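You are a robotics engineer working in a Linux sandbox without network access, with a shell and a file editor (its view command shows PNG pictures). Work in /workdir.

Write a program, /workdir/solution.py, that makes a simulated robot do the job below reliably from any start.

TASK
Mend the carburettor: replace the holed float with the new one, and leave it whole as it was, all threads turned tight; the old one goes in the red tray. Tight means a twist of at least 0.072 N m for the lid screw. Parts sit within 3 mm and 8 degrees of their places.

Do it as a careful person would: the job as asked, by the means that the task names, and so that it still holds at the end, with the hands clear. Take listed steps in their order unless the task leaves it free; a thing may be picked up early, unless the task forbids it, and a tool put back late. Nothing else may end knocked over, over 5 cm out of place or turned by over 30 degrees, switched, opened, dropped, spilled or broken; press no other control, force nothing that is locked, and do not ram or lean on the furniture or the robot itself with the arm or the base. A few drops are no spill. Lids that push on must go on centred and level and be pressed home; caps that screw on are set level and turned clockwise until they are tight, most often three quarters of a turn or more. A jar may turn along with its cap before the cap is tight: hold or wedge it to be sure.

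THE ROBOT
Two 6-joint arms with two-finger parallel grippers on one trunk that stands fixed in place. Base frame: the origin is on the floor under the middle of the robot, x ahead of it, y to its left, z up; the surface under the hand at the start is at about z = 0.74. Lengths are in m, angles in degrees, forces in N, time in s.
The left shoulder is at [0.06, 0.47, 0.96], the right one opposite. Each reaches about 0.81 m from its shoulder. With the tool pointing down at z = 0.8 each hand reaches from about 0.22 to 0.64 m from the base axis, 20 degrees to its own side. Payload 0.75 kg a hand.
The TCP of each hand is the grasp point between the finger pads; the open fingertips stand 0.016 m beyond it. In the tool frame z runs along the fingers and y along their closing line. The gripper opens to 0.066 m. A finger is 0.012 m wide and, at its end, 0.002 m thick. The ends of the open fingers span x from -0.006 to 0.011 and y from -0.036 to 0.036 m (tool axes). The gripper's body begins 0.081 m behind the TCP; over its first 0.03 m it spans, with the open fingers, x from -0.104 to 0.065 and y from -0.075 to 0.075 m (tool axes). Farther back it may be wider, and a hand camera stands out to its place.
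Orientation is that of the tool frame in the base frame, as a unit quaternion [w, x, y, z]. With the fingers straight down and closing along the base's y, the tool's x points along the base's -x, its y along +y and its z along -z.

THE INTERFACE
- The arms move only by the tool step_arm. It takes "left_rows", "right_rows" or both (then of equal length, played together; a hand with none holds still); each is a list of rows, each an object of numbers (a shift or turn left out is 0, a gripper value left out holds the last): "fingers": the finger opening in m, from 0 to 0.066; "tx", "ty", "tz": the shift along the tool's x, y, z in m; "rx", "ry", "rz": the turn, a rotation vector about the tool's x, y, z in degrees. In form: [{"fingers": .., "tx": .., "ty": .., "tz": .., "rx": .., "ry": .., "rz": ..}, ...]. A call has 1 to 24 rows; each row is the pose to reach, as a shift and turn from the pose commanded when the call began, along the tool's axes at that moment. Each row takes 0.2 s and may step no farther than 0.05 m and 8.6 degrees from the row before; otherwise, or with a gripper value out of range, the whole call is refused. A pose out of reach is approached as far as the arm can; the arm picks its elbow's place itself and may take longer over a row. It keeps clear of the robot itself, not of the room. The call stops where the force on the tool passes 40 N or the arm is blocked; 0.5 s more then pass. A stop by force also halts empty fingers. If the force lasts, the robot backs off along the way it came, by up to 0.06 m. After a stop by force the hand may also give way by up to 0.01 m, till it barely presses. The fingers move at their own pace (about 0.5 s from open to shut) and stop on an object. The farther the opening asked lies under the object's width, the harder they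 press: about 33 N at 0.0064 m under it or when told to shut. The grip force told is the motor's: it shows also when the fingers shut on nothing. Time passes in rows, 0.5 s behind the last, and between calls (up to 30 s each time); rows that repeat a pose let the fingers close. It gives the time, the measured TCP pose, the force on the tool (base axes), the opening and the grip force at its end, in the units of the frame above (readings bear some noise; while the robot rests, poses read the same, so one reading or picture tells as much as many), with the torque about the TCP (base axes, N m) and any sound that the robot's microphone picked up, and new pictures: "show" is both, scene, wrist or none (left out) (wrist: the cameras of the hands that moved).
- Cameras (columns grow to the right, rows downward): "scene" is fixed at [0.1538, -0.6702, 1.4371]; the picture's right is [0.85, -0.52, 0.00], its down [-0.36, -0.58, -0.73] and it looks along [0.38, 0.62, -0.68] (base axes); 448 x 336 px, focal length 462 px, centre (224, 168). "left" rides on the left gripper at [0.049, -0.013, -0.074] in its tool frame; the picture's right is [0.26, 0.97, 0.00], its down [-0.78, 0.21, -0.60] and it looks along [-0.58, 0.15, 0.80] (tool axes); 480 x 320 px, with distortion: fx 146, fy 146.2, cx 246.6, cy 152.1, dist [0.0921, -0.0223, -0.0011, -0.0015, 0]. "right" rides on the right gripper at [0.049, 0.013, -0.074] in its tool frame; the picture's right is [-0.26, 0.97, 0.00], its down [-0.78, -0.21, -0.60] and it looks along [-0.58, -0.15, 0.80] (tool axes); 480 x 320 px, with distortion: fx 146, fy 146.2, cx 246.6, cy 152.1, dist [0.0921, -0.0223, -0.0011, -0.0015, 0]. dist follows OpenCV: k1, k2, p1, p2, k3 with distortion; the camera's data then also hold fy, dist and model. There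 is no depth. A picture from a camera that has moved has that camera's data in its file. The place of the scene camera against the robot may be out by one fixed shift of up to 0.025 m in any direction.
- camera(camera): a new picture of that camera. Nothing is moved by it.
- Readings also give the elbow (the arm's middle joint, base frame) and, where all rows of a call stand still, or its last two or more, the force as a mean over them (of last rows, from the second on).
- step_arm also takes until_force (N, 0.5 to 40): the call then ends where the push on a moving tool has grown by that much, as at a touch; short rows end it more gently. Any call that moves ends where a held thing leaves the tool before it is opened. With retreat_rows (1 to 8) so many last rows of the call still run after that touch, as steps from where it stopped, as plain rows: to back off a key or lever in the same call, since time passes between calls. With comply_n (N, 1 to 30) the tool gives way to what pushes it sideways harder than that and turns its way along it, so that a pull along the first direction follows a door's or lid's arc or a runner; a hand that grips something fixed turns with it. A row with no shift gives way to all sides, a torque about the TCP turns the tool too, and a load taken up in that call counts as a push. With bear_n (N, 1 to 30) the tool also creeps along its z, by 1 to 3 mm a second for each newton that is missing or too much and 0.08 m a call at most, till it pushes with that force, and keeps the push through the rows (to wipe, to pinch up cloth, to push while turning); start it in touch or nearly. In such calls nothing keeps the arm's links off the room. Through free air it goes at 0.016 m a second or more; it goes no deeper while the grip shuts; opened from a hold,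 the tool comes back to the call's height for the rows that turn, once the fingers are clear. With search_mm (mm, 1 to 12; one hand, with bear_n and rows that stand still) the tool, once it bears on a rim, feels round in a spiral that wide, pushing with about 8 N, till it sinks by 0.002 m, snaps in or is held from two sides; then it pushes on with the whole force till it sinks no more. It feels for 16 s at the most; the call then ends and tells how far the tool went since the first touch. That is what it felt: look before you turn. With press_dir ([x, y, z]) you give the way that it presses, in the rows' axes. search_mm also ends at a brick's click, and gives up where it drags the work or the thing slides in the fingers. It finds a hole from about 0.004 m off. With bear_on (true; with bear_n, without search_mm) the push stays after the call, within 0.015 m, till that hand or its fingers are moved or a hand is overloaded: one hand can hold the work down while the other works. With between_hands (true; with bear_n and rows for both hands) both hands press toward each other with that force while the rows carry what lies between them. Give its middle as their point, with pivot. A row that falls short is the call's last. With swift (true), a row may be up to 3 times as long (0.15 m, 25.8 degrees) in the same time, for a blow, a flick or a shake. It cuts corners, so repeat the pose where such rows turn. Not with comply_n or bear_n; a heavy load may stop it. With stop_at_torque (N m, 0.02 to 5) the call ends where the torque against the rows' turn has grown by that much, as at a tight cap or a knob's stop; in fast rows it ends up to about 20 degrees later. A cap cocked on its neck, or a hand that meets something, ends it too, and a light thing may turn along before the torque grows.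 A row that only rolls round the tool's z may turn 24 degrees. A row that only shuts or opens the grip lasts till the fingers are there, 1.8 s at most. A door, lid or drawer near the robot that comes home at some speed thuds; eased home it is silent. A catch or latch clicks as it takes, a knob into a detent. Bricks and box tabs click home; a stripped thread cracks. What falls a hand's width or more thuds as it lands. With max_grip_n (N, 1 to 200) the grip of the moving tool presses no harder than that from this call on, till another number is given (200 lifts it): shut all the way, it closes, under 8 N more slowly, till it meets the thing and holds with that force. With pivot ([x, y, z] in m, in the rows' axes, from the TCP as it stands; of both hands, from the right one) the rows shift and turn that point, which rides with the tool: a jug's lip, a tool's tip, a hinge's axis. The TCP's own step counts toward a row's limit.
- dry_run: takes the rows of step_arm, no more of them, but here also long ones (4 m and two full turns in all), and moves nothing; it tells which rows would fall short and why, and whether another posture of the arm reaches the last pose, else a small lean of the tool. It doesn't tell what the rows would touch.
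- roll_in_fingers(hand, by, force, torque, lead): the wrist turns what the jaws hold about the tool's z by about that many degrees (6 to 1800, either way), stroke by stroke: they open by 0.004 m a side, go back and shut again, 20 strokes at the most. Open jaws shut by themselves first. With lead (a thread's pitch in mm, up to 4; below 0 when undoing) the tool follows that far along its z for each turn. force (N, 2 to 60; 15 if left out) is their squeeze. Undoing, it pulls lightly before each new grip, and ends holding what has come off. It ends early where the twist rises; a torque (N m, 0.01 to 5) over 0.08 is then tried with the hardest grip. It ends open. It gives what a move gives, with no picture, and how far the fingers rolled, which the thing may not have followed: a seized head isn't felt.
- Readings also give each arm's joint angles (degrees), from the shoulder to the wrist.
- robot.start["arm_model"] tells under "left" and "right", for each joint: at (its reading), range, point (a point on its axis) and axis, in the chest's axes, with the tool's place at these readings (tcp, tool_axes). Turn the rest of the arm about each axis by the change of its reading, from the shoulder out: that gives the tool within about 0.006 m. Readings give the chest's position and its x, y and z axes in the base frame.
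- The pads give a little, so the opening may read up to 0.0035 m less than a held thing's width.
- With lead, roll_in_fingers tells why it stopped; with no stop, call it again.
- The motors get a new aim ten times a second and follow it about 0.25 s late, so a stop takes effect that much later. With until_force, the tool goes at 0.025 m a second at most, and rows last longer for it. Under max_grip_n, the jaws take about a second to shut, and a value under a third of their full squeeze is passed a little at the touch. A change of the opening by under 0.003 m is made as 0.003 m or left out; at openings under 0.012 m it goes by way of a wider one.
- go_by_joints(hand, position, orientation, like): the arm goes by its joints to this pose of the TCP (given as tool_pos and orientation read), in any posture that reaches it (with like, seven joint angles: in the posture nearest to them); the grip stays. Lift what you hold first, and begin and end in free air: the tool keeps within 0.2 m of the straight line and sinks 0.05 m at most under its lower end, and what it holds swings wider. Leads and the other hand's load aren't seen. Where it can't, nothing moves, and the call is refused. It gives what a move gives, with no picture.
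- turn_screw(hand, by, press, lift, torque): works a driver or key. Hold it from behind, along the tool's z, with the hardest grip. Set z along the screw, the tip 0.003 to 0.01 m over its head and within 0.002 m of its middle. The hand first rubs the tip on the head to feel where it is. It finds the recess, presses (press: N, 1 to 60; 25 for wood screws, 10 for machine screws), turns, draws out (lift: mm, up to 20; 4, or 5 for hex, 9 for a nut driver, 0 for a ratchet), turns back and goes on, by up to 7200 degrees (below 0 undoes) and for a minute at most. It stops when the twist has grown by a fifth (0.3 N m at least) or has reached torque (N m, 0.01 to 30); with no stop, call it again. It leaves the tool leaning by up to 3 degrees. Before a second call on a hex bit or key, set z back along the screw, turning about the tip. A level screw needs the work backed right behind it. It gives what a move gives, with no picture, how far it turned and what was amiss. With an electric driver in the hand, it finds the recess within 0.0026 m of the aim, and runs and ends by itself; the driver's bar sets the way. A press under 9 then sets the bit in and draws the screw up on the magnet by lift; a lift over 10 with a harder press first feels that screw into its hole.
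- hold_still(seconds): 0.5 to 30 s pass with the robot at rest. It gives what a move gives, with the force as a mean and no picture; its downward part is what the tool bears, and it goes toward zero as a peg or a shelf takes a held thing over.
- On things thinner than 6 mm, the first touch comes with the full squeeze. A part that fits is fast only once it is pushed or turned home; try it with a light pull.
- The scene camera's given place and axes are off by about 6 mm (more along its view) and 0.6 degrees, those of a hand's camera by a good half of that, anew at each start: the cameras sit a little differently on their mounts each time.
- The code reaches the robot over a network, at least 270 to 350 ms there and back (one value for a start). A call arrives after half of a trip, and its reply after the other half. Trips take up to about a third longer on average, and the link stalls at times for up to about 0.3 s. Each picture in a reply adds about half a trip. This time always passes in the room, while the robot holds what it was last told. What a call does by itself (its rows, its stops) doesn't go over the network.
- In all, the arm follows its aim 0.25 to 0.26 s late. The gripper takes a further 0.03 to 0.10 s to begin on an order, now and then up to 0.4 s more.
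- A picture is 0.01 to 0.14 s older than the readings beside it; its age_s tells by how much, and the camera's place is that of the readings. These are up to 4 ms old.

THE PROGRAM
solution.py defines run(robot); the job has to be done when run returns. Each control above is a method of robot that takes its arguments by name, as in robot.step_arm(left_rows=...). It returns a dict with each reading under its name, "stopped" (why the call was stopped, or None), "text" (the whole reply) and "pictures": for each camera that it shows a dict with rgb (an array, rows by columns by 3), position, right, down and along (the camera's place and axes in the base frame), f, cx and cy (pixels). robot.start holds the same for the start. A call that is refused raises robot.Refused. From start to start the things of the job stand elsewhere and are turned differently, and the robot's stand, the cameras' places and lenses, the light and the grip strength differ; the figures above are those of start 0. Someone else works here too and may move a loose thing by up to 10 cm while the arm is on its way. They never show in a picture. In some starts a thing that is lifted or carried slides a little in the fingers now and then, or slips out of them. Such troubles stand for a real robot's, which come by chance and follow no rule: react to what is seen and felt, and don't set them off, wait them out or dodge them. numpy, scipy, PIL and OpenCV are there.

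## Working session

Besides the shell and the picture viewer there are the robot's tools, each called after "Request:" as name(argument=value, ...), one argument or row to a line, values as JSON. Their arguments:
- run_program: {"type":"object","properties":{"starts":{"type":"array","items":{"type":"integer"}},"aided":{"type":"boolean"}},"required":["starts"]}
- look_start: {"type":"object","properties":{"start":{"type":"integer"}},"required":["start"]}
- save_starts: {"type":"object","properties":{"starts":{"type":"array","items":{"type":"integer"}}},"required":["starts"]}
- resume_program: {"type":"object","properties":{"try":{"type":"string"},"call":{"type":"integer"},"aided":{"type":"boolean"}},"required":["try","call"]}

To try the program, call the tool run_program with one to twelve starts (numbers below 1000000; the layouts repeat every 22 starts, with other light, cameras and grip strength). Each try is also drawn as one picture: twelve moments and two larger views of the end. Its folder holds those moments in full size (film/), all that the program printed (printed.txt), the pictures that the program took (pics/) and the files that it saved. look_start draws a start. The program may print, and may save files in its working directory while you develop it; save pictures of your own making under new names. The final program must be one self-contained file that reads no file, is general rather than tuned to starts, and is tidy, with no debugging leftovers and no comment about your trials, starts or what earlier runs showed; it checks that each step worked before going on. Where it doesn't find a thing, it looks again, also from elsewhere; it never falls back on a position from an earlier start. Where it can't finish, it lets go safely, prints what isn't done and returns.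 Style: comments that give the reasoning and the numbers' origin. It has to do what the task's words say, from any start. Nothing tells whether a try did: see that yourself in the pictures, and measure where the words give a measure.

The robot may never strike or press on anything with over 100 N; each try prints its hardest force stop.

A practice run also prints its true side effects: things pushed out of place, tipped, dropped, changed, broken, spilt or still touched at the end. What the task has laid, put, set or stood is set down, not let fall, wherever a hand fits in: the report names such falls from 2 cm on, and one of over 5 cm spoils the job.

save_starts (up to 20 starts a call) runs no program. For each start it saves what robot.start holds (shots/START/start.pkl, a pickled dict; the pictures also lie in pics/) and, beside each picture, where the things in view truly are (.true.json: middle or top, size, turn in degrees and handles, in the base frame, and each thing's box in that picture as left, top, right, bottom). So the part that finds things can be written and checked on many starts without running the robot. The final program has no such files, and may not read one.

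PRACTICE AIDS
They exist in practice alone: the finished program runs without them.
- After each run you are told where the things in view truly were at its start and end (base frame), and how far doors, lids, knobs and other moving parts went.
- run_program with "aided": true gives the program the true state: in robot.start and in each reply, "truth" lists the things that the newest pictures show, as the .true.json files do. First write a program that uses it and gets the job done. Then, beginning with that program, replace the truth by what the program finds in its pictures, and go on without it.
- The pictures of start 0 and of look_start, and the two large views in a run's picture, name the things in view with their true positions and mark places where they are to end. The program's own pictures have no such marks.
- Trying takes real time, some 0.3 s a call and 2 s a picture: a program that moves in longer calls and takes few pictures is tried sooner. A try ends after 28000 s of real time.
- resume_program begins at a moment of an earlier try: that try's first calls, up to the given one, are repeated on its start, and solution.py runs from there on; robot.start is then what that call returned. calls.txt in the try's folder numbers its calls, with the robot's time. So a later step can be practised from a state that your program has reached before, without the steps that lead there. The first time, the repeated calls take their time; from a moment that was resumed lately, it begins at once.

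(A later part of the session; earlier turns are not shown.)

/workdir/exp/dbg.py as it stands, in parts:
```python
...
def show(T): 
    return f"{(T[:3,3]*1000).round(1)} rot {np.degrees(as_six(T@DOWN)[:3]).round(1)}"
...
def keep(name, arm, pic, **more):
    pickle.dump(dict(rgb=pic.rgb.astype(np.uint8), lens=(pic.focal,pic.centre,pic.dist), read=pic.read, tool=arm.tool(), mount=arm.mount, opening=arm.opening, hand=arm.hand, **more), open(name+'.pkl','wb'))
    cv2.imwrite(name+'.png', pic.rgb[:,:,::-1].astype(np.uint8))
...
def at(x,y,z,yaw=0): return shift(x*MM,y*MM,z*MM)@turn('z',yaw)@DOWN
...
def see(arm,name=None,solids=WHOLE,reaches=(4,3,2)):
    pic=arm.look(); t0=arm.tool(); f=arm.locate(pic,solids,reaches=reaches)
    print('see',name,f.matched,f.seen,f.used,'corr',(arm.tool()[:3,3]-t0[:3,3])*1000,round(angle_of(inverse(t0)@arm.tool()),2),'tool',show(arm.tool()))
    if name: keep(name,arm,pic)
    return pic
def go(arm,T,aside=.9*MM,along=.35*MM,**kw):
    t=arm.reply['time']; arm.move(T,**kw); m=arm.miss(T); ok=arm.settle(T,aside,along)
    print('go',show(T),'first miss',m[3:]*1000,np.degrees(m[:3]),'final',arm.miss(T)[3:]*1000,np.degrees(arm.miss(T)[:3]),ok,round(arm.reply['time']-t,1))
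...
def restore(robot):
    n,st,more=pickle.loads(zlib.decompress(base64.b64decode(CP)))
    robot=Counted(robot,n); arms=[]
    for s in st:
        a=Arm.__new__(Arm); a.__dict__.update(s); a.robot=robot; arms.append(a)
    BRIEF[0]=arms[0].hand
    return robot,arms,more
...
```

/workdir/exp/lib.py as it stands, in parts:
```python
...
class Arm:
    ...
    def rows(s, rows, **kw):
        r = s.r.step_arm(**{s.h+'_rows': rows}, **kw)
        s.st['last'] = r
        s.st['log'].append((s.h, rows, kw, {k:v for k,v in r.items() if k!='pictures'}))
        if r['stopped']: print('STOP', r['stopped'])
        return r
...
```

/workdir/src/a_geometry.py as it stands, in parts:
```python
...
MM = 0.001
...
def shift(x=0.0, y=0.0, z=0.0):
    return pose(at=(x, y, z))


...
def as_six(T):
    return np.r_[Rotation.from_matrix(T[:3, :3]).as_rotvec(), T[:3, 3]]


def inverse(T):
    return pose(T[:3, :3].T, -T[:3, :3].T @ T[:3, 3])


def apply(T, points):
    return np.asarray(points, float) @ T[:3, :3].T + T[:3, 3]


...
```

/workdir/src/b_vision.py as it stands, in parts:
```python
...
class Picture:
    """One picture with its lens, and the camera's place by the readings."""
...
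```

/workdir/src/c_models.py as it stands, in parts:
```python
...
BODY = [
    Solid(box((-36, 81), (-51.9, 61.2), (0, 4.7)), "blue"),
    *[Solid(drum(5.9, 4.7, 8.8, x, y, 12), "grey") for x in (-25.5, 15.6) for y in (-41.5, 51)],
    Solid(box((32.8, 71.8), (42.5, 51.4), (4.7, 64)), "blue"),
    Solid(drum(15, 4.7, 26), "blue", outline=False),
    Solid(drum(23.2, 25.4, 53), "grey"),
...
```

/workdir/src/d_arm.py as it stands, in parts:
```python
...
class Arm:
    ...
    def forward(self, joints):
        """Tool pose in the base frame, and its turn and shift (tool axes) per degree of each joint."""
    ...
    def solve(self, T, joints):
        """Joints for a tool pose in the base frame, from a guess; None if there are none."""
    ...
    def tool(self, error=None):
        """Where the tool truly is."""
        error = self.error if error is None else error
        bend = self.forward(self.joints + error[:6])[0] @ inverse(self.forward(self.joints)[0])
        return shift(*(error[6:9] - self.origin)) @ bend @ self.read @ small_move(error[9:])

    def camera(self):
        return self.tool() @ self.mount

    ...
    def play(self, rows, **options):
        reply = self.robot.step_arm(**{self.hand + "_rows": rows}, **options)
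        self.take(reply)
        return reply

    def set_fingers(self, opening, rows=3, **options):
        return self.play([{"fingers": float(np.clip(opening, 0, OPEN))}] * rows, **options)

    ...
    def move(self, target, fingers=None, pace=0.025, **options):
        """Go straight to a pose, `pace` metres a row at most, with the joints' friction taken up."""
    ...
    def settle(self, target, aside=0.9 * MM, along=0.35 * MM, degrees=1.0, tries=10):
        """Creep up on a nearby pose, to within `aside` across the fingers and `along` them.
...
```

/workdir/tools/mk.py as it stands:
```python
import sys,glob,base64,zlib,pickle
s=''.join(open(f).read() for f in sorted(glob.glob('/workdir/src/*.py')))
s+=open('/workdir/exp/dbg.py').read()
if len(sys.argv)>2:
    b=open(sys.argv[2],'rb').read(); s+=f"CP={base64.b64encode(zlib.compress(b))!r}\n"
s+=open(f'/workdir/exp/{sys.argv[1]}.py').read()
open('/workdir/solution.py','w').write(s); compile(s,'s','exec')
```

Request:
resume_program(
  try="019_start0",
  call=383,
  aided=true,
)

```text
start 0: the program ran to its end; ended at 786 s after 110 calls; force stops 4, the hardest at 48 N; side effects: none; picture: runs/020_start0/film.png
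truly, at the start (base frame, m): new float middle [0.333, -0.094, 0.766], turned -22.0 degrees; float chamber lid middle [0.433, -0.14, 0.821], turned -90.0 degrees; lid screw middle [0.433, -0.171, 0.806], turned -90.0 degrees; red tray top [0.479, 0.005, 0.744], turned -81.0 degrees; red tray middle [0.479, 0.005, 0.751], turned 99.0 degrees; cross screwdriver middle [0.312, -0.281, 0.755], turned 67.0 degrees; screw block middle [0.494, -0.257, 0.746], turned -110.0 degrees; carburettor leaflet middle [0.652, -0.156, 0.873], turned -89.0 degrees; finned head middle [0.348, -0.5, 0.755], turned -90.0 degrees; new barrel middle [0.506, -0.515, 0.778], turned -90.0 degrees
truly, at the end (base frame, m): new float middle [0.435, -0.139, 0.795], turned -23.0 degrees; float chamber lid middle [0.283, -0.165, 0.761], turned -92.0 degrees; lid screw middle [0.285, -0.134, 0.748], turned 171.0 degrees; lid screw middle [0.283, -0.197, 0.748], turned -101.0 degrees; holed float middle [0.463, -0.011, 0.77], turned -90.0 degrees; red tray top [0.479, 0.005, 0.744], turned -81.0 degrees; screw block middle [0.494, -0.257, 0.746], turned -110.0 degrees; red tray middle [0.479, 0.005, 0.751], turned 99.0 degrees; carburettor leaflet middle [0.652, -0.156, 0.873], turned -89.0 degrees; cross screwdriver middle [0.312, -0.281, 0.755], turned 67.0 degrees; new barrel middle [0.506, -0.515, 0.778], turned -90.0 degrees
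    6.    8.] [0.009, 0.009, 0.015] 171.0 10 [0.739, 0.756]
97 [ 0.2  2.1 97.8] rot [-0.3 -0.5 90. ] [-2.4 -1.4  6.3] None
   TRUE float chamber lid [-150.  -25.   21.] [0.076, 0.047, 0.042] -92.0 0 [0.74, 0.782]
   TRUE lid screw [-148.    6.    8.] [0.009, 0.009, 0.015] 171.0 10 [0.739, 0.756]
96 [ 0.8  2.3 97.7] rot [-0.  -0.2 89.9] [-2.8 -1.9 15.4] None
   TRUE float chamber lid [-150.  -25.   21.] [0.076, 0.047, 0.042] -92.0 0 [0.74, 0.782]
   TRUE lid screw [-148.    6.    8.] [0.009, 0.009, 0.015] 171.0 10 [0.739, 0.756]
95 [ 1.6  2.4 97.9] rot [ 0.3 -0.5 89.9] [-4.5 -5.1 27.3] None
   TRUE float chamber lid [-150.  -25.   21.] [0.076, 0.047, 0.042] -92.0 0 [0.74, 0.782]
   TRUE lid screw [-148.    6.    8.] [0.009, 0.009, 0.015] 171.0 10 [0.739, 0.756]
94 [ 1.2  2.2 97.8] rot [-0.5 -0.5 90.1] [-2.9 -2.2  5.4] None
   TRUE float chamber lid [-150.  -25.   21.] [0.076, 0.047, 0.042] -92.0 0 [0.74, 0.782]
   TRUE lid screw [-148.    6.    8.] [0.009, 0.009, 0.015] 171.0 10 [0.739, 0.756]
93 [ 1.6  2.6 97.7] rot [ 0.1 -1.  90. ] [-8.3 -8.7 25.5] None
   TRUE float chamber lid [-150.  -25.   21.] [0.076, 0.047, 0.042] -92.0 0 [0.74, 0.782]
   TRUE lid screw [-148.    6.    8.] [0.009, 0.009, 0.015] 171.0 10 [0.739, 0.756]
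92 [ 2.1  3.8 97.7] rot [ 0.3 -0.5 90.1] [-5.4 -3.3 14.3] None
   TRUE float chamber lid [-150.  -25.   21.] [0.076, 0.047, 0.042] -92.0 0 [0.74, 0.782]
   TRUE lid screw [-148.    6.    8.] [0.009, 0.009, 0.015] 171.0 10 [0.739, 0.756]
91 [ 2.3  3.9 97.4] rot [-0.1 -0.9 89.9] [4.2 4.8 7.2] None
   TRUE float chamber lid [-150.  -25.   21.] [0.076, 0.047, 0.042] -92.0 0 [0.74, 0.782]
   TRUE lid screw [-148.    6.    8.] [0.009, 0.009, 0.015] 171.0 10 [0.739, 0.756]
90 [ 2.6  3.3 97.8] rot [-0.4 -1.2 90.1] [3.7 3.6 8.3] None
   TRUE float chamber lid [-150.  -25.   21.] [0.076, 0.047, 0.042] -92.0 0 [0.74, 0.782]
   TRUE lid screw [-148.    6.    8.] [0.009, 0.009, 0.015] 171.0 10 [0.739, 0.756]
   TRUE float chamber lid [-150.  -25.   21.] [0.076, 0.047, 0.042] -92.0 0 [0.74, 0.782]
   TRUE lid screw [-148.    6.    8.] [0.009, 0.009, 0.015] 171.0 10 [0.739, 0.756]
see d9 152 191 True corr [ 0.19 -0.25  0.19] 0.12 tool [  0.2   3.1 124.5] rot [-0.2 -0.1 90. ]
   TRUE float chamber lid [-150.  -25.   21.] [0.076, 0.047, 0.042] -92.0 0 [0.74, 0.782]
   TRUE lid screw [-148.    6.    8.] [0.009, 0.009, 0.015] 171.0 10 [0.739, 0.756]
   TRUE lid screw [-150.  -57.    8.] [0.009, 0.009, 0.015] -101.0 14 [0.739, 0.756]
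CHECKPOINT lidon 493
```

```bash
cd /workdir && cut -c1-200 runs/020_start0/printed.txt
```

```text
go [  0.   2. 105.] rot [ 0.  0. 90.] first miss [ -4.69  -1.23 -11.22] [ 0.91 -1.21 -0.32] final [ 0.63 -0.33 -0.34] [-0.21  0.09  0.2 ] True 6.5
see None 145 157 True corr [-0.19  0.22  0.26] 0.12 tool [ -0.5   2.8 104.9] rot [-0.  -0.3 90.2]
go [  0.   2. 100.] rot [ 0.  0. 90.] first miss [1.15 0.81 0.41] [-0.04 -0.14  0.04] final [-0.11 -0.24 -0.08] [-0.03 -0.23  0.02] True 12.0
   TRUE float chamber lid [-150.  -25.   21.] [0.076, 0.047, 0.042] -92.0 0 [0.74, 0.782]
   TRUE lid screw [-148.    6.    8.] [0.009, 0.009, 0.015] 171.0 10 [0.739, 0.756]
98 [ 0.5  2.2 97.8] rot [-0.3 -0.4 90. ] [ 5.1  5.  -1.1] None
   TRUE float chamber lid [-150.  -25.   21.] [0.076, 0.047, 0.042] -92.0 0 [0.74, 0.782]
   TRUE lid screw [-148.    6.    8.] [0.009, 0.009, 0.015] 171.0 10 [0.739, 0.756]
97 [ 0.2  2.1 97.8] rot [-0.3 -0.5 90. ] [-2.4 -1.4  6.3] None
   TRUE float chamber lid [-150.  -25.   21.] [0.076, 0.047, 0.042] -92.0 0 [0.74, 0.782]
   TRUE lid screw [-148.    6.    8.] [0.009, 0.009, 0.015] 171.0 10 [0.739, 0.756]
96 [ 0.8  2.3 97.7] rot [-0.  -0.2 89.9] [-2.8 -1.9 15.4] None
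   TRUE float chamber lid [-150.  -25.   21.] [0.076, 0.047, 0.042] -92.0 0 [0.74, 0.782]
   TRUE lid screw [-148.    6.    8.] [0.009, 0.009, 0.015] 171.0 10 [0.739, 0.756]
95 [ 1.6  2.4 97.9] rot [ 0.3 -0.5 89.9] [-4.5 -5.1 27.3] None
   TRUE float chamber lid [-150.  -25.   21.] [0.076, 0.047, 0.042] -92.0 0 [0.74, 0.782]
   TRUE lid screw [-148.    6.    8.] [0.009, 0.009, 0.015] 171.0 10 [0.739, 0.756]
94 [ 1.2  2.2 97.8] rot [-0.5 -0.5 90.1] [-2.9 -2.2  5.4] None
   TRUE float chamber lid [-150.  -25.   21.] [0.076, 0.047, 0.042] -92.0 0 [0.74, 0.782]
   TRUE lid screw [-148.    6.    8.] [0.009, 0.009, 0.015] 171.0 10 [0.739, 0.756]
93 [ 1.6  2.6 97.7] rot [ 0.1 -1.  90. ] [-8.3 -8.7 25.5] None
   TRUE float chamber lid [-150.  -25.   21.] [0.076, 0.047, 0.042] -92.0 0 [0.74, 0.782]
   TRUE lid screw [-148.    6.    8.] [0.009, 0.009, 0.015] 171.0 10 [0.739, 0.756]
92 [ 2.1  3.8 97.7] rot [ 0.3 -0.5 90.1] [-5.4 -3.3 14.3] None
   TRUE float chamber lid [-150.  -25.   21.] [0.076, 0.047, 0.042] -92.0 0 [0.74, 0.782]
   TRUE lid screw [-148.    6.    8.] [0.009, 0.009, 0.015] 171.0 10 [0.739, 0.756]
91 [ 2.3  3.9 97.4] rot [-0.1 -0.9 89.9] [4.2 4.8 7.2] None
   TRUE float chamber lid [-150.  -25.   21.] [0.076, 0.047, 0.042] -92.0 0 [0.74, 0.782]
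   TRUE lid screw [-148.    6.    8.] [0.009, 0.009, 0.015] 171.0 10 [0.739, 0.756]
90 [ 2.6  3.3 97.8] rot [-0.4 -1.2 90.1] [3.7 3.6 8.3] None
   TRUE float chamber lid [-150.  -25.   21.] [0.076, 0.047, 0.042] -92.0 0 [0.74, 0.782]
   TRUE lid screw [-148.    6.    8.] [0.009, 0.009, 0.015] 171.0 10 [0.739, 0.756]
   TRUE float chamber lid [-150.  -25.   21.] [0.076, 0.047, 0.042] -92.0 0 [0.74, 0.782]
   TRUE lid screw [-148.    6.    8.] [0.009, 0.009, 0.015] 171.0 10 [0.739, 0.756]
see d9 152 191 True corr [ 0.19 -0.25  0.19] 0.12 tool [  0.2   3.1 124.5] rot [-0.2 -0.1 90. ]
   TRUE float chamber lid [-150.  -25.   21.] [0.076, 0.047, 0.042] -92.0 0 [0.74, 0.782]
   TRUE lid screw [-148.    6.    8.] [0.009, 0.009, 0.015] 171.0 10 [0.739, 0.756]
   TRUE lid screw [-150.  -57.    8.] [0.009, 0.009, 0.015] -101.0 14 [0.739, 0.756]
CHECKPOINT lidon 493
```

```bash
cd /workdir && cat > exp/e17.py <<'E'
def line(robot,A,pic=None):
    r=robot.camera(camera=A.hand)
    if pic: keep(pic,A,Picture(r['pictures'][A.hand]))
    out=[]
    for t in r['truth']:
        if 'lid' in t['name'] and 'centre' in t: out.append(f"{t['name'][-5:]} {((np.array(t['centre'])-A.origin)*1000).round(0)} y{t['yaw']} t{t['tilt']} f{round(t['foot_top_z'][0]*1000-740)}")
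    print('  ',(apply(A.tool(),[2*MM,0,12*MM])*1000).round(1),A.force,A.reply.get('sound') or '',' | '.join(out))
def run(robot):
    robot,(A,B),_=restore(robot)
    L=lambda z,x=0,y=0,yaw=90: at(x,y,z,yaw)@shift(x=-2*MM)
    A.move(L(130,-151,-17),fingers=.04); see(A,None,BODY); A.move(L(60,-151,-17)); see(A,None,BODY); go(A,L(32,-151,-17))
    A.set_fingers(0,2,max_grip_n=200); print(A.opening,A.grip,A.force,show(A.tool())); line(robot,A)
    A.move(L(60,-151,-17)); A.move(L(135,-151,-17)); A.move(L(135)); see(A,None,BODY); go(A,L(120)); see(A,None,BODY)
    for k,(x,y) in enumerate([(0,0),(0,1.5),(0,-1.5),(1.5,0)]):
        print('OFFSET',x,y)
        go(A,L(104,x,y)); see(A,None,BODY); go(A,L(100,x,y),.5*MM); line(robot,A)
        for z in (98,97,96,95,94,93,92,91):
            A.settle(L(z,x,y),.7*MM,.4*MM,tries=4); line(robot,A,f'z{k}_{z}')
            if A.force[2]>9: break
        A.set_fingers(.034,2); line(robot,A); A.move(L(112)); see(A,f'd{k}'); line(robot,A)
        go(A,L(92)); A.set_fingers(0,2); line(robot,A); A.move(L(105),pace=.004); line(robot,A)
E
python tools/mk.py e17 runs/017_start0/cp_down.pkl
```

```text
(no output)
```

Request:
resume_program(
  try="017_start0",
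  call=276,
  aided=true,
)

```text
start 0: the program ran to its end; ended at 867 s after 306 calls; force stops 0; side effects: cb lid is still touched; picture: runs/021_start0/film.png
truly, at the start (base frame, m): new float middle [0.333, -0.094, 0.766], turned -22.0 degrees; float chamber lid middle [0.433, -0.14, 0.821], turned -90.0 degrees; lid screw middle [0.433, -0.171, 0.806], turned -90.0 degrees; red tray top [0.479, 0.005, 0.744], turned -81.0 degrees; red tray middle [0.479, 0.005, 0.751], turned 99.0 degrees; cross screwdriver middle [0.312, -0.281, 0.755], turned 67.0 degrees; screw block middle [0.494, -0.257, 0.746], turned -110.0 degrees; carburettor leaflet middle [0.652, -0.156, 0.873], turned -89.0 degrees; finned head middle [0.348, -0.5, 0.755], turned -90.0 degrees; new barrel middle [0.506, -0.515, 0.778], turned -90.0 degrees
truly, at the end (base frame, m): new float middle [0.333, -0.094, 0.766], turned -22.0 degrees; float chamber lid middle [0.436, -0.142, 0.836], turned -89.0 degrees; lid screw middle [0.436, -0.11, 0.824], turned -173.0 degrees; lid screw middle [0.436, -0.171, 0.819], turned -62.0 degrees; holed float middle [0.434, -0.141, 0.795], turned -87.0 degrees; red tray top [0.479, 0.005, 0.744], turned -81.0 degrees; screw block middle [0.494, -0.257, 0.746], turned -110.0 degrees; red tray middle [0.479, 0.005, 0.751], turned 99.0 degrees; carburettor leaflet middle [0.652, -0.156, 0.873], turned -89.0 degrees; cross screwdriver middle [0.312, -0.281, 0.755], turned 67.0 degrees; new barrel middle [0.506, -0.515, 0.778], turned -90.0 degrees
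.93 1.07 2.81] [-0.17  0.51  0.  ] final [-0.71 -1.47 -1.02] [ 0.6  -0.02 -0.08] False 14.3
see None 136 165 True corr [-0.08  0.07 -0.24] 0.13 tool [ -0.1   1.4 102.8] rot [ 0.6  0.4 89.9]
go [  1.5   2.  100. ] rot [ 0.  0. 90.] first miss [-0.16 -1.36 -1.34] [ 0.41 -0.04  0.04] final [-0.68  0.5  -1.89] [-0.44  0.02  0.06] False 14.8
   [ 2.1 -0.7 86.1] [ 4.6  5.1 -1.4]  r lid [ 2. -2. 88.] y-89.0 t1 f66 | screw [ 2. 30. 73.] y172.0 t4 f66 | screw [  2. -32.  74.] y-40.0 t1 f67
   [ 1.2 -0.3 85.7] [2.7 3.7 0.1]  r lid [ 1. -1. 88.] y-90.0 t1 f66 | screw [ 1. 30. 73.] y172.0 t1 f66 | screw [  1. -32.  74.] y-40.0 t1 f67
   [-0.   0.3 83.1] [ 4.   4.8 -0.6]  r lid [ 0. -1. 86.] y-90.0 t1 f64 | screw [ 0. 31. 70.] y-178.0 t0 f63 | screw [  0. -31.  72.] y-22.0 t1 f64
   [ 1.5  0.4 83.6] [-1.9 -1.4 -1.7]  r lid [ 1. -1. 86.] y-89.0 t2 f64 | screw [ 0. 31. 71.] y-173.0 t2 f63 | screw [  1. -31.  73.] y-22.0 t1 f65
   [ 0.9  0.5 83.1] [-1.4 -1.8  2.4]  r lid [ 1.  0. 86.] y-90.0 t2 f63 | screw [ 0. 31. 70.] y-170.0 t0 f63 | screw [  0. -31.  72.] y-62.0 t2 f64
   [ 0.3  1.2 81.5] [ 6.1  8.3 -3.2]  r lid [ 0.  0. 84.] y-89.0 t1 f62 | screw [ 0. 31. 70.] y-170.0 t0 f63 | screw [  0. -31.  70.] y-62.0 t0 f63
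   [ 0.5  1.2 81.6] [-5.1  0.2  1.5]  r lid [ 0.  0. 84.] y-89.0 t1 f63 | screw [ 0. 31. 70.] y-170.0 t0 f63 | screw [  0. -31.  70.] y-62.0 t0 f63
   [ 0.5  1.1 80.4] [-4.5  1.   0.2]  r lid [ 0.  0. 83.] y-90.0 t0 f61 | screw [ 0. 31. 70.] y-170.0 t0 f63 | screw [  0. -31.  70.] y-62.0 t0 f63
   [ 0.2  1.1 80. ] [-8.6 -1.5 -1.7]  r lid [ 0.  0. 82.] y-90.0 t0 f61 | screw [ 0. 31. 70.] y-170.0 t0 f63 | screw [  0. -31.  70.] y-62.0 t0 f63
   [ 7.2 -5.2 79.9] [-4.68  0.45  0.31]  r lid [ 1.  0. 82.] y-89.0 t3 f59 | screw [ 0. 31. 70.] y-170.0 t0 f63 | screw [  0. -31.  70.] y-62.0 t0 f63
see d3 156 180 True corr [-0.29  0.42  0.03] 0.22 tool [  3.5  -4.8 108.8] rot [-0.4  0.4 89.7]
   [ 3.5 -6.9 96.8] [-0.2 -1.1 -3.7]  r lid [ 0.  0. 81.] y-88.0 t0 f60 | screw [ 0. 31. 70.] y-173.0 t0 f63 | screw [  0. -31.  70.] y-62.0 t0 f63
go [ 0.  2. 92.] rot [ 0.  0. 90.] first miss [ 0.07 -0.52  0.51] [-0.35 -0.09 -0.01] final [1.06 1.64 1.87] [-0.46  0.49 -0.25] False 14.8
   [ 0.4  1.8 82.2] [-0.78 -0.5   0.28]  r lid [ 0.  0. 82.] y-89.0 t2 f60 | screw [ 0. 31. 70.] y-173.0 t0 f63 | screw [  0. -31.  70.] y-62.0 t0 f63
   [ 3.1 -1.1 96.2] [-1.7 -1.6 -2.5]  r lid [ 3. -2. 96.] y-89.0 t5 f72 | screw [ 3. 30. 84.] y-173.0 t5 f76 | screw [  3. -31.  79.] y-62.0 t5 f71
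```

```bash
cd /workdir && cut -c1-200 runs/021_start0/printed.txt
```

```text
see None 111 127 True corr [-0.59  3.35  0.89] 0.3 tool [-152.4   -9.9  131.9] rot [-0.1 -0.4 90.4]
see None 112 115 True corr [-0.08  0.91 -0.73] 0.3 tool [-150.9  -11.3   63.2] rot [ 0. -1. 90.]
go [-151.  -15.   32.] rot [ 0.  0. 90.] first miss [-0.5   0.02 -0.02] [ 0.06 -0.1  -0.05] final [-0.5   0.02 -0.02] [ 0.06 -0.1  -0.05] True 2.3
0.0224 33.6 [-1.2  -0.52  3.24] [-151.   -15.6   31.7] rot [-0.2  0.2 90.1]
   [-151.   -17.7   19.7] [-1.2  -0.52  3.24]  r lid [-151.  -17.   21.] y-90.0 t0 f0 | screw [-151.   15.    8.] y177.0 t0 f0 | screw [-151.  -48.    8.] y-100.0 t0 f0
see None 143 177 True corr [ 0.2  0.1 -0.5] 0.29 tool [  1.1   2.4 134.6] rot [ 0.5 -0.4 89.4]
go [  0.   2. 120.] rot [ 0.  0. 90.] first miss [-0.79  1.5  -0.25] [ 0.14  0.04 -0.15] final [ 0.51 -0.09 -0.2 ] [ 0.28 -0.1   0.03] True 12.0
see None 137 164 True corr [-0.27  0.05 -0.15] 0.08 tool [ -0.4   2.6 119.7] rot [ 0.2  0.3 90. ]
OFFSET 0 0
go [  0.   2. 104.] rot [ 0.  0. 90.] first miss [0.4  1.83 1.02] [-0.49  0.08  0.12] final [-0.36 -0.77 -0.61] [ 0.18 -0.13 -0.12] False 14.2
see None 140 166 True corr [-0.2   0.05 -0.14] 0.11 tool [ -1.    1.7 103.3] rot [ 0.1  0.2 89.9]
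go [  0.   2. 100.] rot [ 0.  0. 90.] first miss [-1.29 -1.32 -2.56] [ 0.51 -0.36  0.17] final [-0.11  0.37 -0.85] [ 0.08 -0.05 -0.08] False 14.4
   [ 0.3 -0.1 87.2] [ 4.4  4.4 -3.1]  r lid [ 0.  1. 88.] y-90.0 t0 f67 | screw [ 1. 31. 73.] y161.0 t0 f66 | screw [  0. -31.  74.] y-91.0 t0 f66
   [ 0.4  0.3 86.4] [-1.5 -2.9  1.4]  r lid [ 0.  2. 87.] y-90.0 t0 f66 | screw [ 1. 32. 73.] y161.0 t0 f65 | screw [  0. -30.  73.] y-90.0 t0 f65
   [ 0.4 -0.2 85. ] [-3.  -4.6  1.3]  r lid [ 0.  1. 86.] y-89.0 t2 f63 | screw [ 0. 31. 70.] y162.0 t0 f63 | screw [  0. -31.  72.] y-75.0 t2 f65
   [ 0.5 -0.4 84.9] [-3.2 -4.4  4.9]  r lid [ 0.  1. 86.] y-89.0 t2 f63 | screw [ 0. 31. 70.] y162.0 t0 f63 | screw [  0. -31.  72.] y-77.0 t2 f65
   [ 0.5 -0.9 82.3] [-3.9 -4.5 -0.3]  r lid [ 0.  1. 83.] y-89.0 t2 f61 | screw [ 0. 31. 70.] y162.0 t0 f63 | screw [  0. -31.  70.] y-77.0 t0 f63
   [-0.1 -0.7 81.9] [-3.6 -6.2 -0.9]  r lid [ 0.  1. 83.] y-89.0 t2 f60 | screw [ 0. 31. 70.] y162.0 t0 f63 | screw [  0. -31.  70.] y-77.0 t0 f63
   [ 0.3 -0.8 80.9] [-3.8 -5.7  0.8]  r lid [ 0.  1. 82.] y-89.0 t1 f60 | screw [ 0. 31. 70.] y162.0 t0 f63 | screw [  0. -31.  70.] y-77.0 t0 f63
   [ 0.6 -1.  80.6] [ -8.3 -11.7   9.4]  r lid [ 0.  0. 81.] y-89.0 t0 f60 | screw [ 0. 31. 70.] y162.0 t0 f63 | screw [  0. -31.  70.] y-77.0 t0 f63
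   [-5.8  8.3 74.5] [-4.25 -5.35  3.63]  r lid [ 0.  0. 81.] y-89.0 t0 f60 | screw [ 0. 31. 70.] y162.0 t0 f63 | screw [  0. -31.  70.] y-77.0 t0 f63
see d0 181 193 True corr [ 0.14 -0.06 -0.24] 0.18 tool [  2.4   0.3 113. ] rot [ 0.4  0.1 89.7]
   [  2.3  -1.7 101. ] [-0.3  0.6 -2.8]  r lid [ 0.  0. 81.] y-89.0 t0 f60 | screw [ 0. 31. 70.] y162.0 t0 f63 | screw [  0. -31.  70.] y-77.0 t0 f63
go [ 0.  2. 92.] rot [ 0.  0. 90.] first miss [-1.93  1.57  2.95] [ 0.02  0.07 -0.37] final [-0.26  0.12 -0.06] [ 0.04 -0.03  0.08] True 12.3
   [-0.1 -0.3 79.9] [-4.13 -4.19  1.06]  r lid [ 0.  0. 81.] y-89.0 t0 f60 | screw [ 0. 31. 70.] y162.0 t0 f63 | screw [  0. -31.  70.] y-77.0 t0 f63
   [ 0.9  1.5 94.2] [ 3.3  2.6 -2.7]  r lid [ 1.  1. 96.] y-89.0 t2 f73 | screw [ 2. 32. 80.] y162.0 t2 f72 | screw [  1. -30.  82.] y-77.0 t2 f75
OFFSET 0 1.5
go [  0.    3.5 104. ] rot [ 0.  0. 90.] first miss [-1.34  0.09 -0.37] [ 0.18 -0.07 -0.09] final [-0.17  0.55 -0.07] [-0.01  0.08 -0.1 ] True 3.3
see None 145 171 True corr [-0.02  0.15  0.02] 0.14 tool [  0.5   3.5 103.9] rot [ 0.1 -0.2 90. ]
go [  0.    3.5 100. ] rot [ 0.  0. 90.] first miss [ 0.08 -1.16  0.04] [0.12 0.02 0.15] final [-0.47 -0.28 -0.41] [ 0.23 -0.42  0.25] False 14.3
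   [-0.3  0.9 87.6] [-1.1 -1.1 -2.9]  r lid [-1.  1. 89.] y-89.0 t3 f66 | screw [-1. 30. 73.] y163.0 t3 f65 | screw [  0. -31.  76.] y-77.0 t3 f68
   [ 1.3  2.  87.5] [-3.8 -4.1 -1. ]  r lid [ 1.  2. 89.] y-90.0 t4 f65 | screw [ 0. 31. 72.] y175.0 t2 f65 | screw [  1. -30.  76.] y-77.0 t4 f69
   [ 0.   1.3 84.7] [-3.9 -3.3  0.8]  r lid [ 0.  2. 86.] y-90.0 t4 f62 | screw [ 0. 31. 70.] y170.0 t0 f63 | screw [  0. -31.  74.] y-77.0 t4 f66
   [ 1.3  2.1 84.6] [ 6.1  5.  -3.1]  r lid [ 1.  1. 88.] y-90.0 t3 f64 | screw [ 0. 31. 71.] y-178.0 t3 f64 | screw [  1. -30.  75.] y-82.0 t3 f67
   [-0.2  0.9 83. ] [-3.3 -2.7  0.6]  r lid [-1. -1. 86.] y-89.0 t4 f62 | screw [ 0. 30. 71.] y179.0 t6 f63 | screw [  0. -32.  73.] y-82.0 t4 f65
   [ 0.1  2.2 81.3] [-2.2 -2.6 -1.7]  r lid [ 0.  1. 84.] y-90.0 t3 f61 | screw [ 0. 31. 70.] y180.0 t0 f63 | screw [  0. -31.  72.] y-73.0 t3 f64
   [ 0.1  2.2 81.3] [-2.2 -2.6 -1.7]  r lid [ 0.  1. 84.] y-90.0 t3 f61 | screw [ 0. 31. 70.] y180.0 t0 f63 | screw [  0. -31.  72.] y-73.0 t3 f64
   [ 0.2  1.7 79.8] [3.9 3.9 0.2]  r lid [ 0.  1. 83.] y-90.0 t2 f60 | screw [ 0. 31. 70.] y180.0 t0 f63 | screw [  0. -31.  70.] y-72.0 t0 f63
   [-0.2  1.6 79.7] [-5.3 -5.2  3.8]  r lid [ 0.  1. 83.] y-90.0 t2 f60 | screw [ 0. 31. 70.] y180.0 t0 f63 | screw [  0. -31.  70.] y-72.0 t0 f63
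   [ 0.7  1.7 78.4] [-1.62 -1.67  2.06]  r lid [ 0.  0. 81.] y-89.0 t0 f60 | screw [ 0. 31. 70.] y180.0 t0 f63 | screw [  0. -31.  70.] y-72.0 t0 f63
see d1 176 195 True corr [-0.17 -0.11 -0.05] 0.08 tool [ -0.9   2.7 111.2] rot [ 0.1  0.5 89.7]
   [-1.   0.7 99.2] [-0.4 -0.5 -3.2]  r lid [ 0.  0. 81.] y-89.0 t0 f60 | screw [ 0. 31. 70.] y180.0 t0 f63 | screw [  0. -31.  70.] y-72.0 t0 f63
go [ 0.  2. 92.] rot [ 0.  0. 90.] first miss [0.48 2.28 3.73] [-0.42  0.25 -0.2 ] final [-0.67  0.04 -0.12] [-0.03  0.16  0.15] True 12.5
   [ 0.1 -0.7 80. ] [ 6.36  5.84 -0.59]  r lid [ 0.  0. 81.] y-89.0 t0 f60 | screw [ 0. 31. 70.] y180.0 t0 f63 | screw [  0. -31.  70.] y-72.0 t0 f63
   [-1.9 -2.8 90.3] [ 0.6  0.3 -4.2]  r lid [-2. -2. 91.] y-89.0 t4 f68 | screw [-2. 31. 79.] y177.0 t4 f71 | screw [ -1. -31.  75.] y-72.0 t4 f67
OFFSET 0 -1.5
go [  0.    0.5 104. ] rot [ 0.  0. 90.] first miss [-1.98 -1.08 -1.28] [ 0.53 -0.43 -0.09] final [-0.29 -0.77  0.03] [ 0.25  0.12 -0.11] True 13.1
see None 133 161 True corr [-0.08  0.04 -0.07] 0.12 tool [ -0.8   0.2 104. ] rot [ 0.4  0.  89.9]
go [  0.    0.5 100. ] rot [ 0.  0. 90.] first miss [ 1.51 -0.01  2.35] [-0.38  0.33  0.22] final [0.05 0.47 0.16] [-0.61  0.01  0.04] True 13.2
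   [ 0.6 -1.4 88.2] [0.6 1.8 0.8]  r lid [ 1.  0. 89.] y-89.0 t5 f64 | screw [ 1. 32. 77.] y177.0 t5 f69 | screw [  0. -30.  72.] y-46.0 t5 f64
   [-0.2 -2.1 85.7] [-4.7 -3.8 -1.8]  r lid [ 0. -1. 87.] y-89.0 t5 f62 | screw [ 0. 31. 75.] y177.0 t5 f67 | screw [  0. -31.  70.] y-41.0 t0 f63
   [-0.1 -1.8 83.6] [3.2 3.  0.9]  r lid [ 0. -1. 84.] y-89.0 t5 f60 | screw [ 0. 32. 73.] y177.0 t5 f65 | screw [  0. -31.  70.] y-40.0 t0 f63
   [-0.1 -1.8 83.6] [3.2 3.  0.9]  r lid [ 0. -1. 84.] y-89.0 t5 f60 | screw [ 0. 32. 73.] y177.0 t5 f65 | screw [  0. -31.  70.] y-40.0 t0 f63
   [ 0.2 -1.6 83.6] [-1.3 -1.   5.1]  r lid [ 0.  0. 84.] y-89.0 t5 f60 | screw [ 0. 32. 73.] y177.0 t5 f65 | screw [  0. -31.  70.] y-40.0 t0 f63
   [ 0.3 -1.6 83.6] [-4.7 -4.7 10.5]  r lid [ 0.  0. 84.] y-89.0 t5 f60 | screw [ 0. 32. 73.] y177.0 t5 f65 | screw [  0. -31.  70.] y-40.0 t0 f63
   [ 0.1 -2.  77.4] [-2.89 -3.34  5.28]  r lid [ 0. -1. 84.] y-89.0 t5 f60 | screw [ 0. 31. 73.] y177.0 t5 f65 | screw [  0. -31.  70.] y-40.0 t0 f63
see d2 181 194 True corr [-0.11 -0.05 -0.03] 0.04 tool [ -2.2   1.6 107.6] rot [ 0.1  0.7 90. ]
   [-2.3 -0.5 95.6] [-0.5 -1.5 -3.4]  r lid [ 0.  0. 81.] y-89.0 t0 f60 | screw [ 0. 31. 70.] y172.0 t0 f63 | screw [  0. -31.  70.] y-40.0 t0 f63
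go [ 0.  2. 92.] rot [ 0.  0. 90.] first miss [-0.3  -0.29  0.96] [ 0.36 -0.16  0.03] final [ 0.92 -0.28 -1.71] [ 0.07  0.22 -0.2 ] False 14.9
   [-0.4  1.2 78.4] [ 2.5   2.35 -0.91]  r lid [ 0.  0. 81.] y-89.0 t0 f60 | screw [ 0. 31. 70.] y172.0 t0 f63 | screw [  0. -31.  70.] y-40.0 t0 f63
   [ 0.8  0.6 95.3] [-1.1 -1.  -2.9]  r lid [ 1. -1. 98.] y-89.0 t1 f76 | screw [ 1. 31. 83.] y172.0 t1 f75 | screw [  1. -31.  84.] y-40.0 t1 f76
OFFSET 1.5 0
go [  1.5   2.  104. ] rot [ 0.  0. 90.] first miss [0.93 1.07 2.81] [-0.17  0.51  0.  ] final [-0.71 -1.47 -1.02] [ 0.6  -0.02 -0.08] False 14.3
see None 136 165 True corr [-0.08  0.07 -0.24] 0.13 tool [ -0.1   1.4 102.8] rot [ 0.6  0.4 89.9]
go [  1.5   2.  100. ] rot [ 0.  0. 90.] first miss [-0.16 -1.36 -1.34] [ 0.41 -0.04  0.04] final [-0.68  0.5  -1.89] [-0.44  0.02  0.06] False 14.8
   [ 2.1 -0.7 86.1] [ 4.6  5.1 -1.4]  r lid [ 2. -2. 88.] y-89.0 t1 f66 | screw [ 2. 30. 73.] y172.0 t4 f66 | screw [  2. -32.  74.] y-40.0 t1 f67
   [ 1.2 -0.3 85.7] [2.7 3.7 0.1]  r lid [ 1. -1. 88.] y-90.0 t1 f66 | screw [ 1. 30. 73.] y172.0 t1 f66 | screw [  1. -32.  74.] y-40.0 t1 f67
   [-0.   0.3 83.1] [ 4.   4.8 -0.6]  r lid [ 0. -1. 86.] y-90.0 t1 f64 | screw [ 0. 31. 70.] y-178.0 t0 f63 | screw [  0. -31.  72.] y-22.0 t1 f64
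   [ 1.5  0.4 83.6] [-1.9 -1.4 -1.7]  r lid [ 1. -1. 86.] y-89.0 t2 f64 | screw [ 0. 31. 71.] y-173.0 t2 f63 | screw [  1. -31.  73.] y-22.0 t1 f65
   [ 0.9  0.5 83.1] [-1.4 -1.8  2.4]  r lid [ 1.  0. 86.] y-90.0 t2 f63 | screw [ 0. 31. 70.] y-170.0 t0 f63 | screw [  0. -31.  72.] y-62.0 t2 f64
   [ 0.3  1.2 81.5] [ 6.1  8.3 -3.2]  r lid [ 0.  0. 84.] y-89.0 t1 f62 | screw [ 0. 31. 70.] y-170.0 t0 f63 | screw [  0. -31.  70.] y-62.0 t0 f63
   [ 0.5  1.2 81.6] [-5.1  0.2  1.5]  r lid [ 0.  0. 84.] y-89.0 t1 f63 | screw [ 0. 31. 70.] y-170.0 t0 f63 | screw [  0. -31.  70.] y-62.0 t0 f63
   [ 0.5  1.1 80.4] [-4.5  1.   0.2]  r lid [ 0.  0. 83.] y-90.0 t0 f61 | screw [ 0. 31. 70.] y-170.0 t0 f63 | screw [  0. -31.  70.] y-62.0 t0 f63
   [ 0.2  1.1 80. ] [-8.6 -1.5 -1.7]  r lid [ 0.  0. 82.] y-90.0 t0 f61 | screw [ 0. 31. 70.] y-170.0 t0 f63 | screw [  0. -31.  70.] y-62.0 t0 f63
   [ 7.2 -5.2 79.9] [-4.68  0.45  0.31]  r lid [ 1.  0. 82.] y-89.0 t3 f59 | screw [ 0. 31. 70.] y-170.0 t0 f63 | screw [  0. -31.  70.] y-62.0 t0 f63
see d3 156 180 True corr [-0.29  0.42  0.03] 0.22 tool [  3.5  -4.8 108.8] rot [-0.4  0.4 89.7]
   [ 3.5 -6.9 96.8] [-0.2 -1.1 -3.7]  r lid [ 0.  0. 81.] y-88.0 t0 f60 | screw [ 0. 31. 70.] y-173.0 t0 f63 | screw [  0. -31.  70.] y-62.0 t0 f63
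go [ 0.  2. 92.] rot [ 0.  0. 90.] first miss [ 0.07 -0.52  0.51] [-0.35 -0.09 -0.01] final [1.06 1.64 1.87] [-0.46  0.49 -0.25] False 14.8
   [ 0.4  1.8 82.2] [-0.78 -0.5   0.28]  r lid [ 0.  0. 82.] y-89.0 t2 f60 | screw [ 0. 31. 70.] y-173.0 t0 f63 | screw [  0. -31.  70.] y-62.0 t0 f63
   [ 3.1 -1.1 96.2] [-1.7 -1.6 -2.5]  r lid [ 3. -2. 96.] y-89.0 t5 f72 | screw [ 3. 30. 84.] y-173.0 t5 f76 | screw [  3. -31.  79.] y-62.0 t5 f71
```

```bash
cd /workdir && cat tools/jan.py | head -40; ls runs/*/*.pkl | grep -i log; cat > exp/e18.py <<'E'
def run(robot):
    robot,(A,B),_=restore(robot)
    rng=np.random.default_rng(0); D=[]
    def raw(change,n=2,tag=''):
        j,b=A.joints,A.read
        aim=inverse(A.forward(j)[0]); rows=[]
        for k in range(1,n+1):
            six=as_six(aim@A.forward(j+change*k/n)[0]); rows.append(dict(zip(("rx","ry","rz","tx","ty","tz"),map(float,np.r_[np.degrees(six[:3]),six[3:]]))))
        r=A.play(rows)
        g=A.solve(A.forward(j)[0]@inverse(b)@A.read,A.joints)-j
        T,sl=A.forward(A.joints); R=A.read[:3,:3]
        tau=-np.degrees(sl.T@np.r_[R.T@np.array(r[A.hand+'_wrist_torque']),R.T@np.array(r[A.hand+'_ft_force'])])
        D.append((tag,change,g,tau,A.joints,r['time']))
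    for yaw in (90,):
        A.move(at(0,0,125,yaw),fingers=.03)
        raw(np.zeros(6))
        for j in range(5):
            st=[.12,.16,.16,.07,.07][j]
            for sg in (1,-1,1):
                for k in range(14): raw(np.eye(6)[j]*sg*st,1,f'j{j}')
    pickle.dump(D,open('D.pkl','wb'))
    print(A.reply['text'])
    print(robot.hold_still(seconds=.5)['text'])
E
python tools/mk.py e18 runs/017_start0/cp_down.pkl
```

```text
from core import *
import re
d=load('/workdir/shots/0/start.pkl'); m=d['arm_model']['right']
J=[0,1,3,4,5,6]
ax=unit(np.array(m['axis'])[J]); pt=np.array(m['point'])[J]+d['chest position']; q0=np.array(m['at'])[J]
u,_,v=np.linalg.svd(np.array(m['tool_axes']).T); T0=pose(u@v,np.array(m['tcp'])+d['chest position'])
def fk(q):
    T=np.eye(4)
    for a,p,x in zip(ax,pt,q-q0): T=T@shift(*p)@turn(a,x)@shift(*-p)
    return T@T0
def ik(T,q):
    q=q.copy()
    for _ in range(10):
        F=fk(q); Jm=np.array([as_six(inverse(F)@fk(q+e*1e-3))/1e-3 for e in np.eye(6)]).T
        q+=np.linalg.solve(Jm,as_six(inverse(F)@T))
    return q
B=pose(np.diag([-1.,1,-1]),(0.433,-0.14,0.89)); qb=ik(B,np.array([41.,33,73,0,73,42]))
print(qb)
for l in open('/workdir/runs/005_start0/printed.txt').read().split('\n')[:99]:
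    v=[np.array(list(map(float,x.replace(',',' ').split()))) for x in re.findall(r'\[(.*?)\]',l)]
    w=l.split()
    if w[0]=='still': continue
    if w[0][0]=='t': c=np.zeros(3); c['xyz'.index(w[0][1])]=int(w[1])
    else: c=v.pop(0)
    qc=ik(B@shift(*c*MM),qb)-qb; qm=ik(B@small_move(np.r_[np.radians(v[1]),v[0]*MM]),qb)-qb
    print(w[0],c.round(1),'cmd',qc[[0,1,2,4]].round(2),'meas',qm[[0,1,2,4]].round(2),'lag',(qc-qm).round(2),v[2])
runs/007_start0/log.pkl
```

Request:
resume_program(
  try="017_start0",
  call=276,
  aided=true,
)

```text
start 0: the program ran to its end; ended at 741 s after 213 calls; force stops 0; side effects: none; picture: runs/022_start0/film.png
truly, at the start (base frame, m): new float middle [0.333, -0.094, 0.766], turned -22.0 degrees; float chamber lid middle [0.433, -0.14, 0.821], turned -90.0 degrees; lid screw middle [0.433, -0.171, 0.806], turned -90.0 degrees; red tray top [0.479, 0.005, 0.744], turned -81.0 degrees; red tray middle [0.479, 0.005, 0.751], turned 99.0 degrees; cross screwdriver middle [0.312, -0.281, 0.755], turned 67.0 degrees; screw block middle [0.494, -0.257, 0.746], turned -110.0 degrees; carburettor leaflet middle [0.652, -0.156, 0.873], turned -89.0 degrees; finned head middle [0.348, -0.5, 0.755], turned -90.0 degrees; new barrel middle [0.506, -0.515, 0.778], turned -90.0 degrees
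truly, at the end (base frame, m): new float middle [0.333, -0.094, 0.766], turned -22.0 degrees; float chamber lid middle [0.282, -0.157, 0.761], turned -90.0 degrees; lid screw middle [0.282, -0.125, 0.748], turned 177.0 degrees; lid screw middle [0.282, -0.188, 0.748], turned -100.0 degrees; holed float middle [0.433, -0.14, 0.795], turned -90.0 degrees; red tray top [0.479, 0.005, 0.744], turned -81.0 degrees; screw block middle [0.494, -0.257, 0.746], turned -110.0 degrees; red tray middle [0.479, 0.005, 0.751], turned 99.0 degrees; cross screwdriver middle [0.312, -0.281, 0.755], turned 67.0 degrees; carburettor leaflet middle [0.652, -0.156, 0.873], turned -89.0 degrees; new barrel middle [0.506, -0.515, 0.778], turned -90.0 degrees
time: 739.3
left_tool_pos: [0.2471, 0.3805, 0.9998]
left_orientation: [0.001, -0.003, 1.0, -0.008]
left_ft_force: [-0.5, -0.4, -1.2]
left_wrist_torque: [0.03, -0.07, 0.02]
left_gripper_width: 0.0659
left_grasp_force: 0.0
left_joint angles: [24.8, -28.2, 0.0, 128.4, 0.8, 79.4, 25.1]
left_elbow: [-0.021, 0.508, 1.2519]
right_tool_pos: [0.4167, -0.1422, 0.8373]
right_orientation: [0.06, 0.709, -0.702, 0.032]
right_ft_force: [0.8, -0.3, 0.2]
right_wrist_torque: [0.0, -0.06, 0.02]
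right_gripper_width: 0.0301
right_grasp_force: 0.0
right_joint angles: [44.1, 38.6, 0.0, 75.5, -4.0, 72.8, -45.1]
right_elbow: [0.2279, -0.307, 1.1569]
right joints allow a turn about the tool's z of: [220.0, -130.0]
chest position: [0.0, -0.0001, 0.96]
chest axes: [[1.0, 0.0, 0.0], [0.0, 1.0, 0.0], [0.0, 0.0, 1.0]]
time: 740.6
left_tool_pos: [0.2471, 0.3805, 0.9998]
left_orientation: [0.001, -0.003, 1.0, -0.008]
left_ft_force: [-0.5, 0.5, -0.7]
left_mean force: [0.0, 0.13, -0.66]
left_wrist_torque: [-0.01, -0.08, 0.04]
left_gripper_width: 0.0659
left_grasp_force: 0.0
left_joint angles: [24.8, -28.2, 0.0, 128.4, 0.8, 79.4, 25.1]
left_elbow: [-0.021, 0.508, 1.2519]
right_tool_pos: [0.4167, -0.1422, 0.8373]
right_orientation: [0.06, 0.709, -0.702, 0.032]
right_ft_force: [1.1, -0.4, 1.1]
right_mean force: [0.16, 0.16, 0.39]
right_wrist_torque: [0.0, -0.06, 0.03]
right_gripper_width: 0.0301
right_grasp_force: 0.2
right_joint angles: [44.1, 38.6, 0.0, 75.5, -4.0, 72.8, -45.1]
right_elbow: [0.2279, -0.307, 1.1569]
chest position: [0.0, -0.0001, 0.96]
chest axes: [[1.0, 0.0, 0.0], [0.0, 1.0, 0.0], [0.0, 0.0, 1.0]]
```

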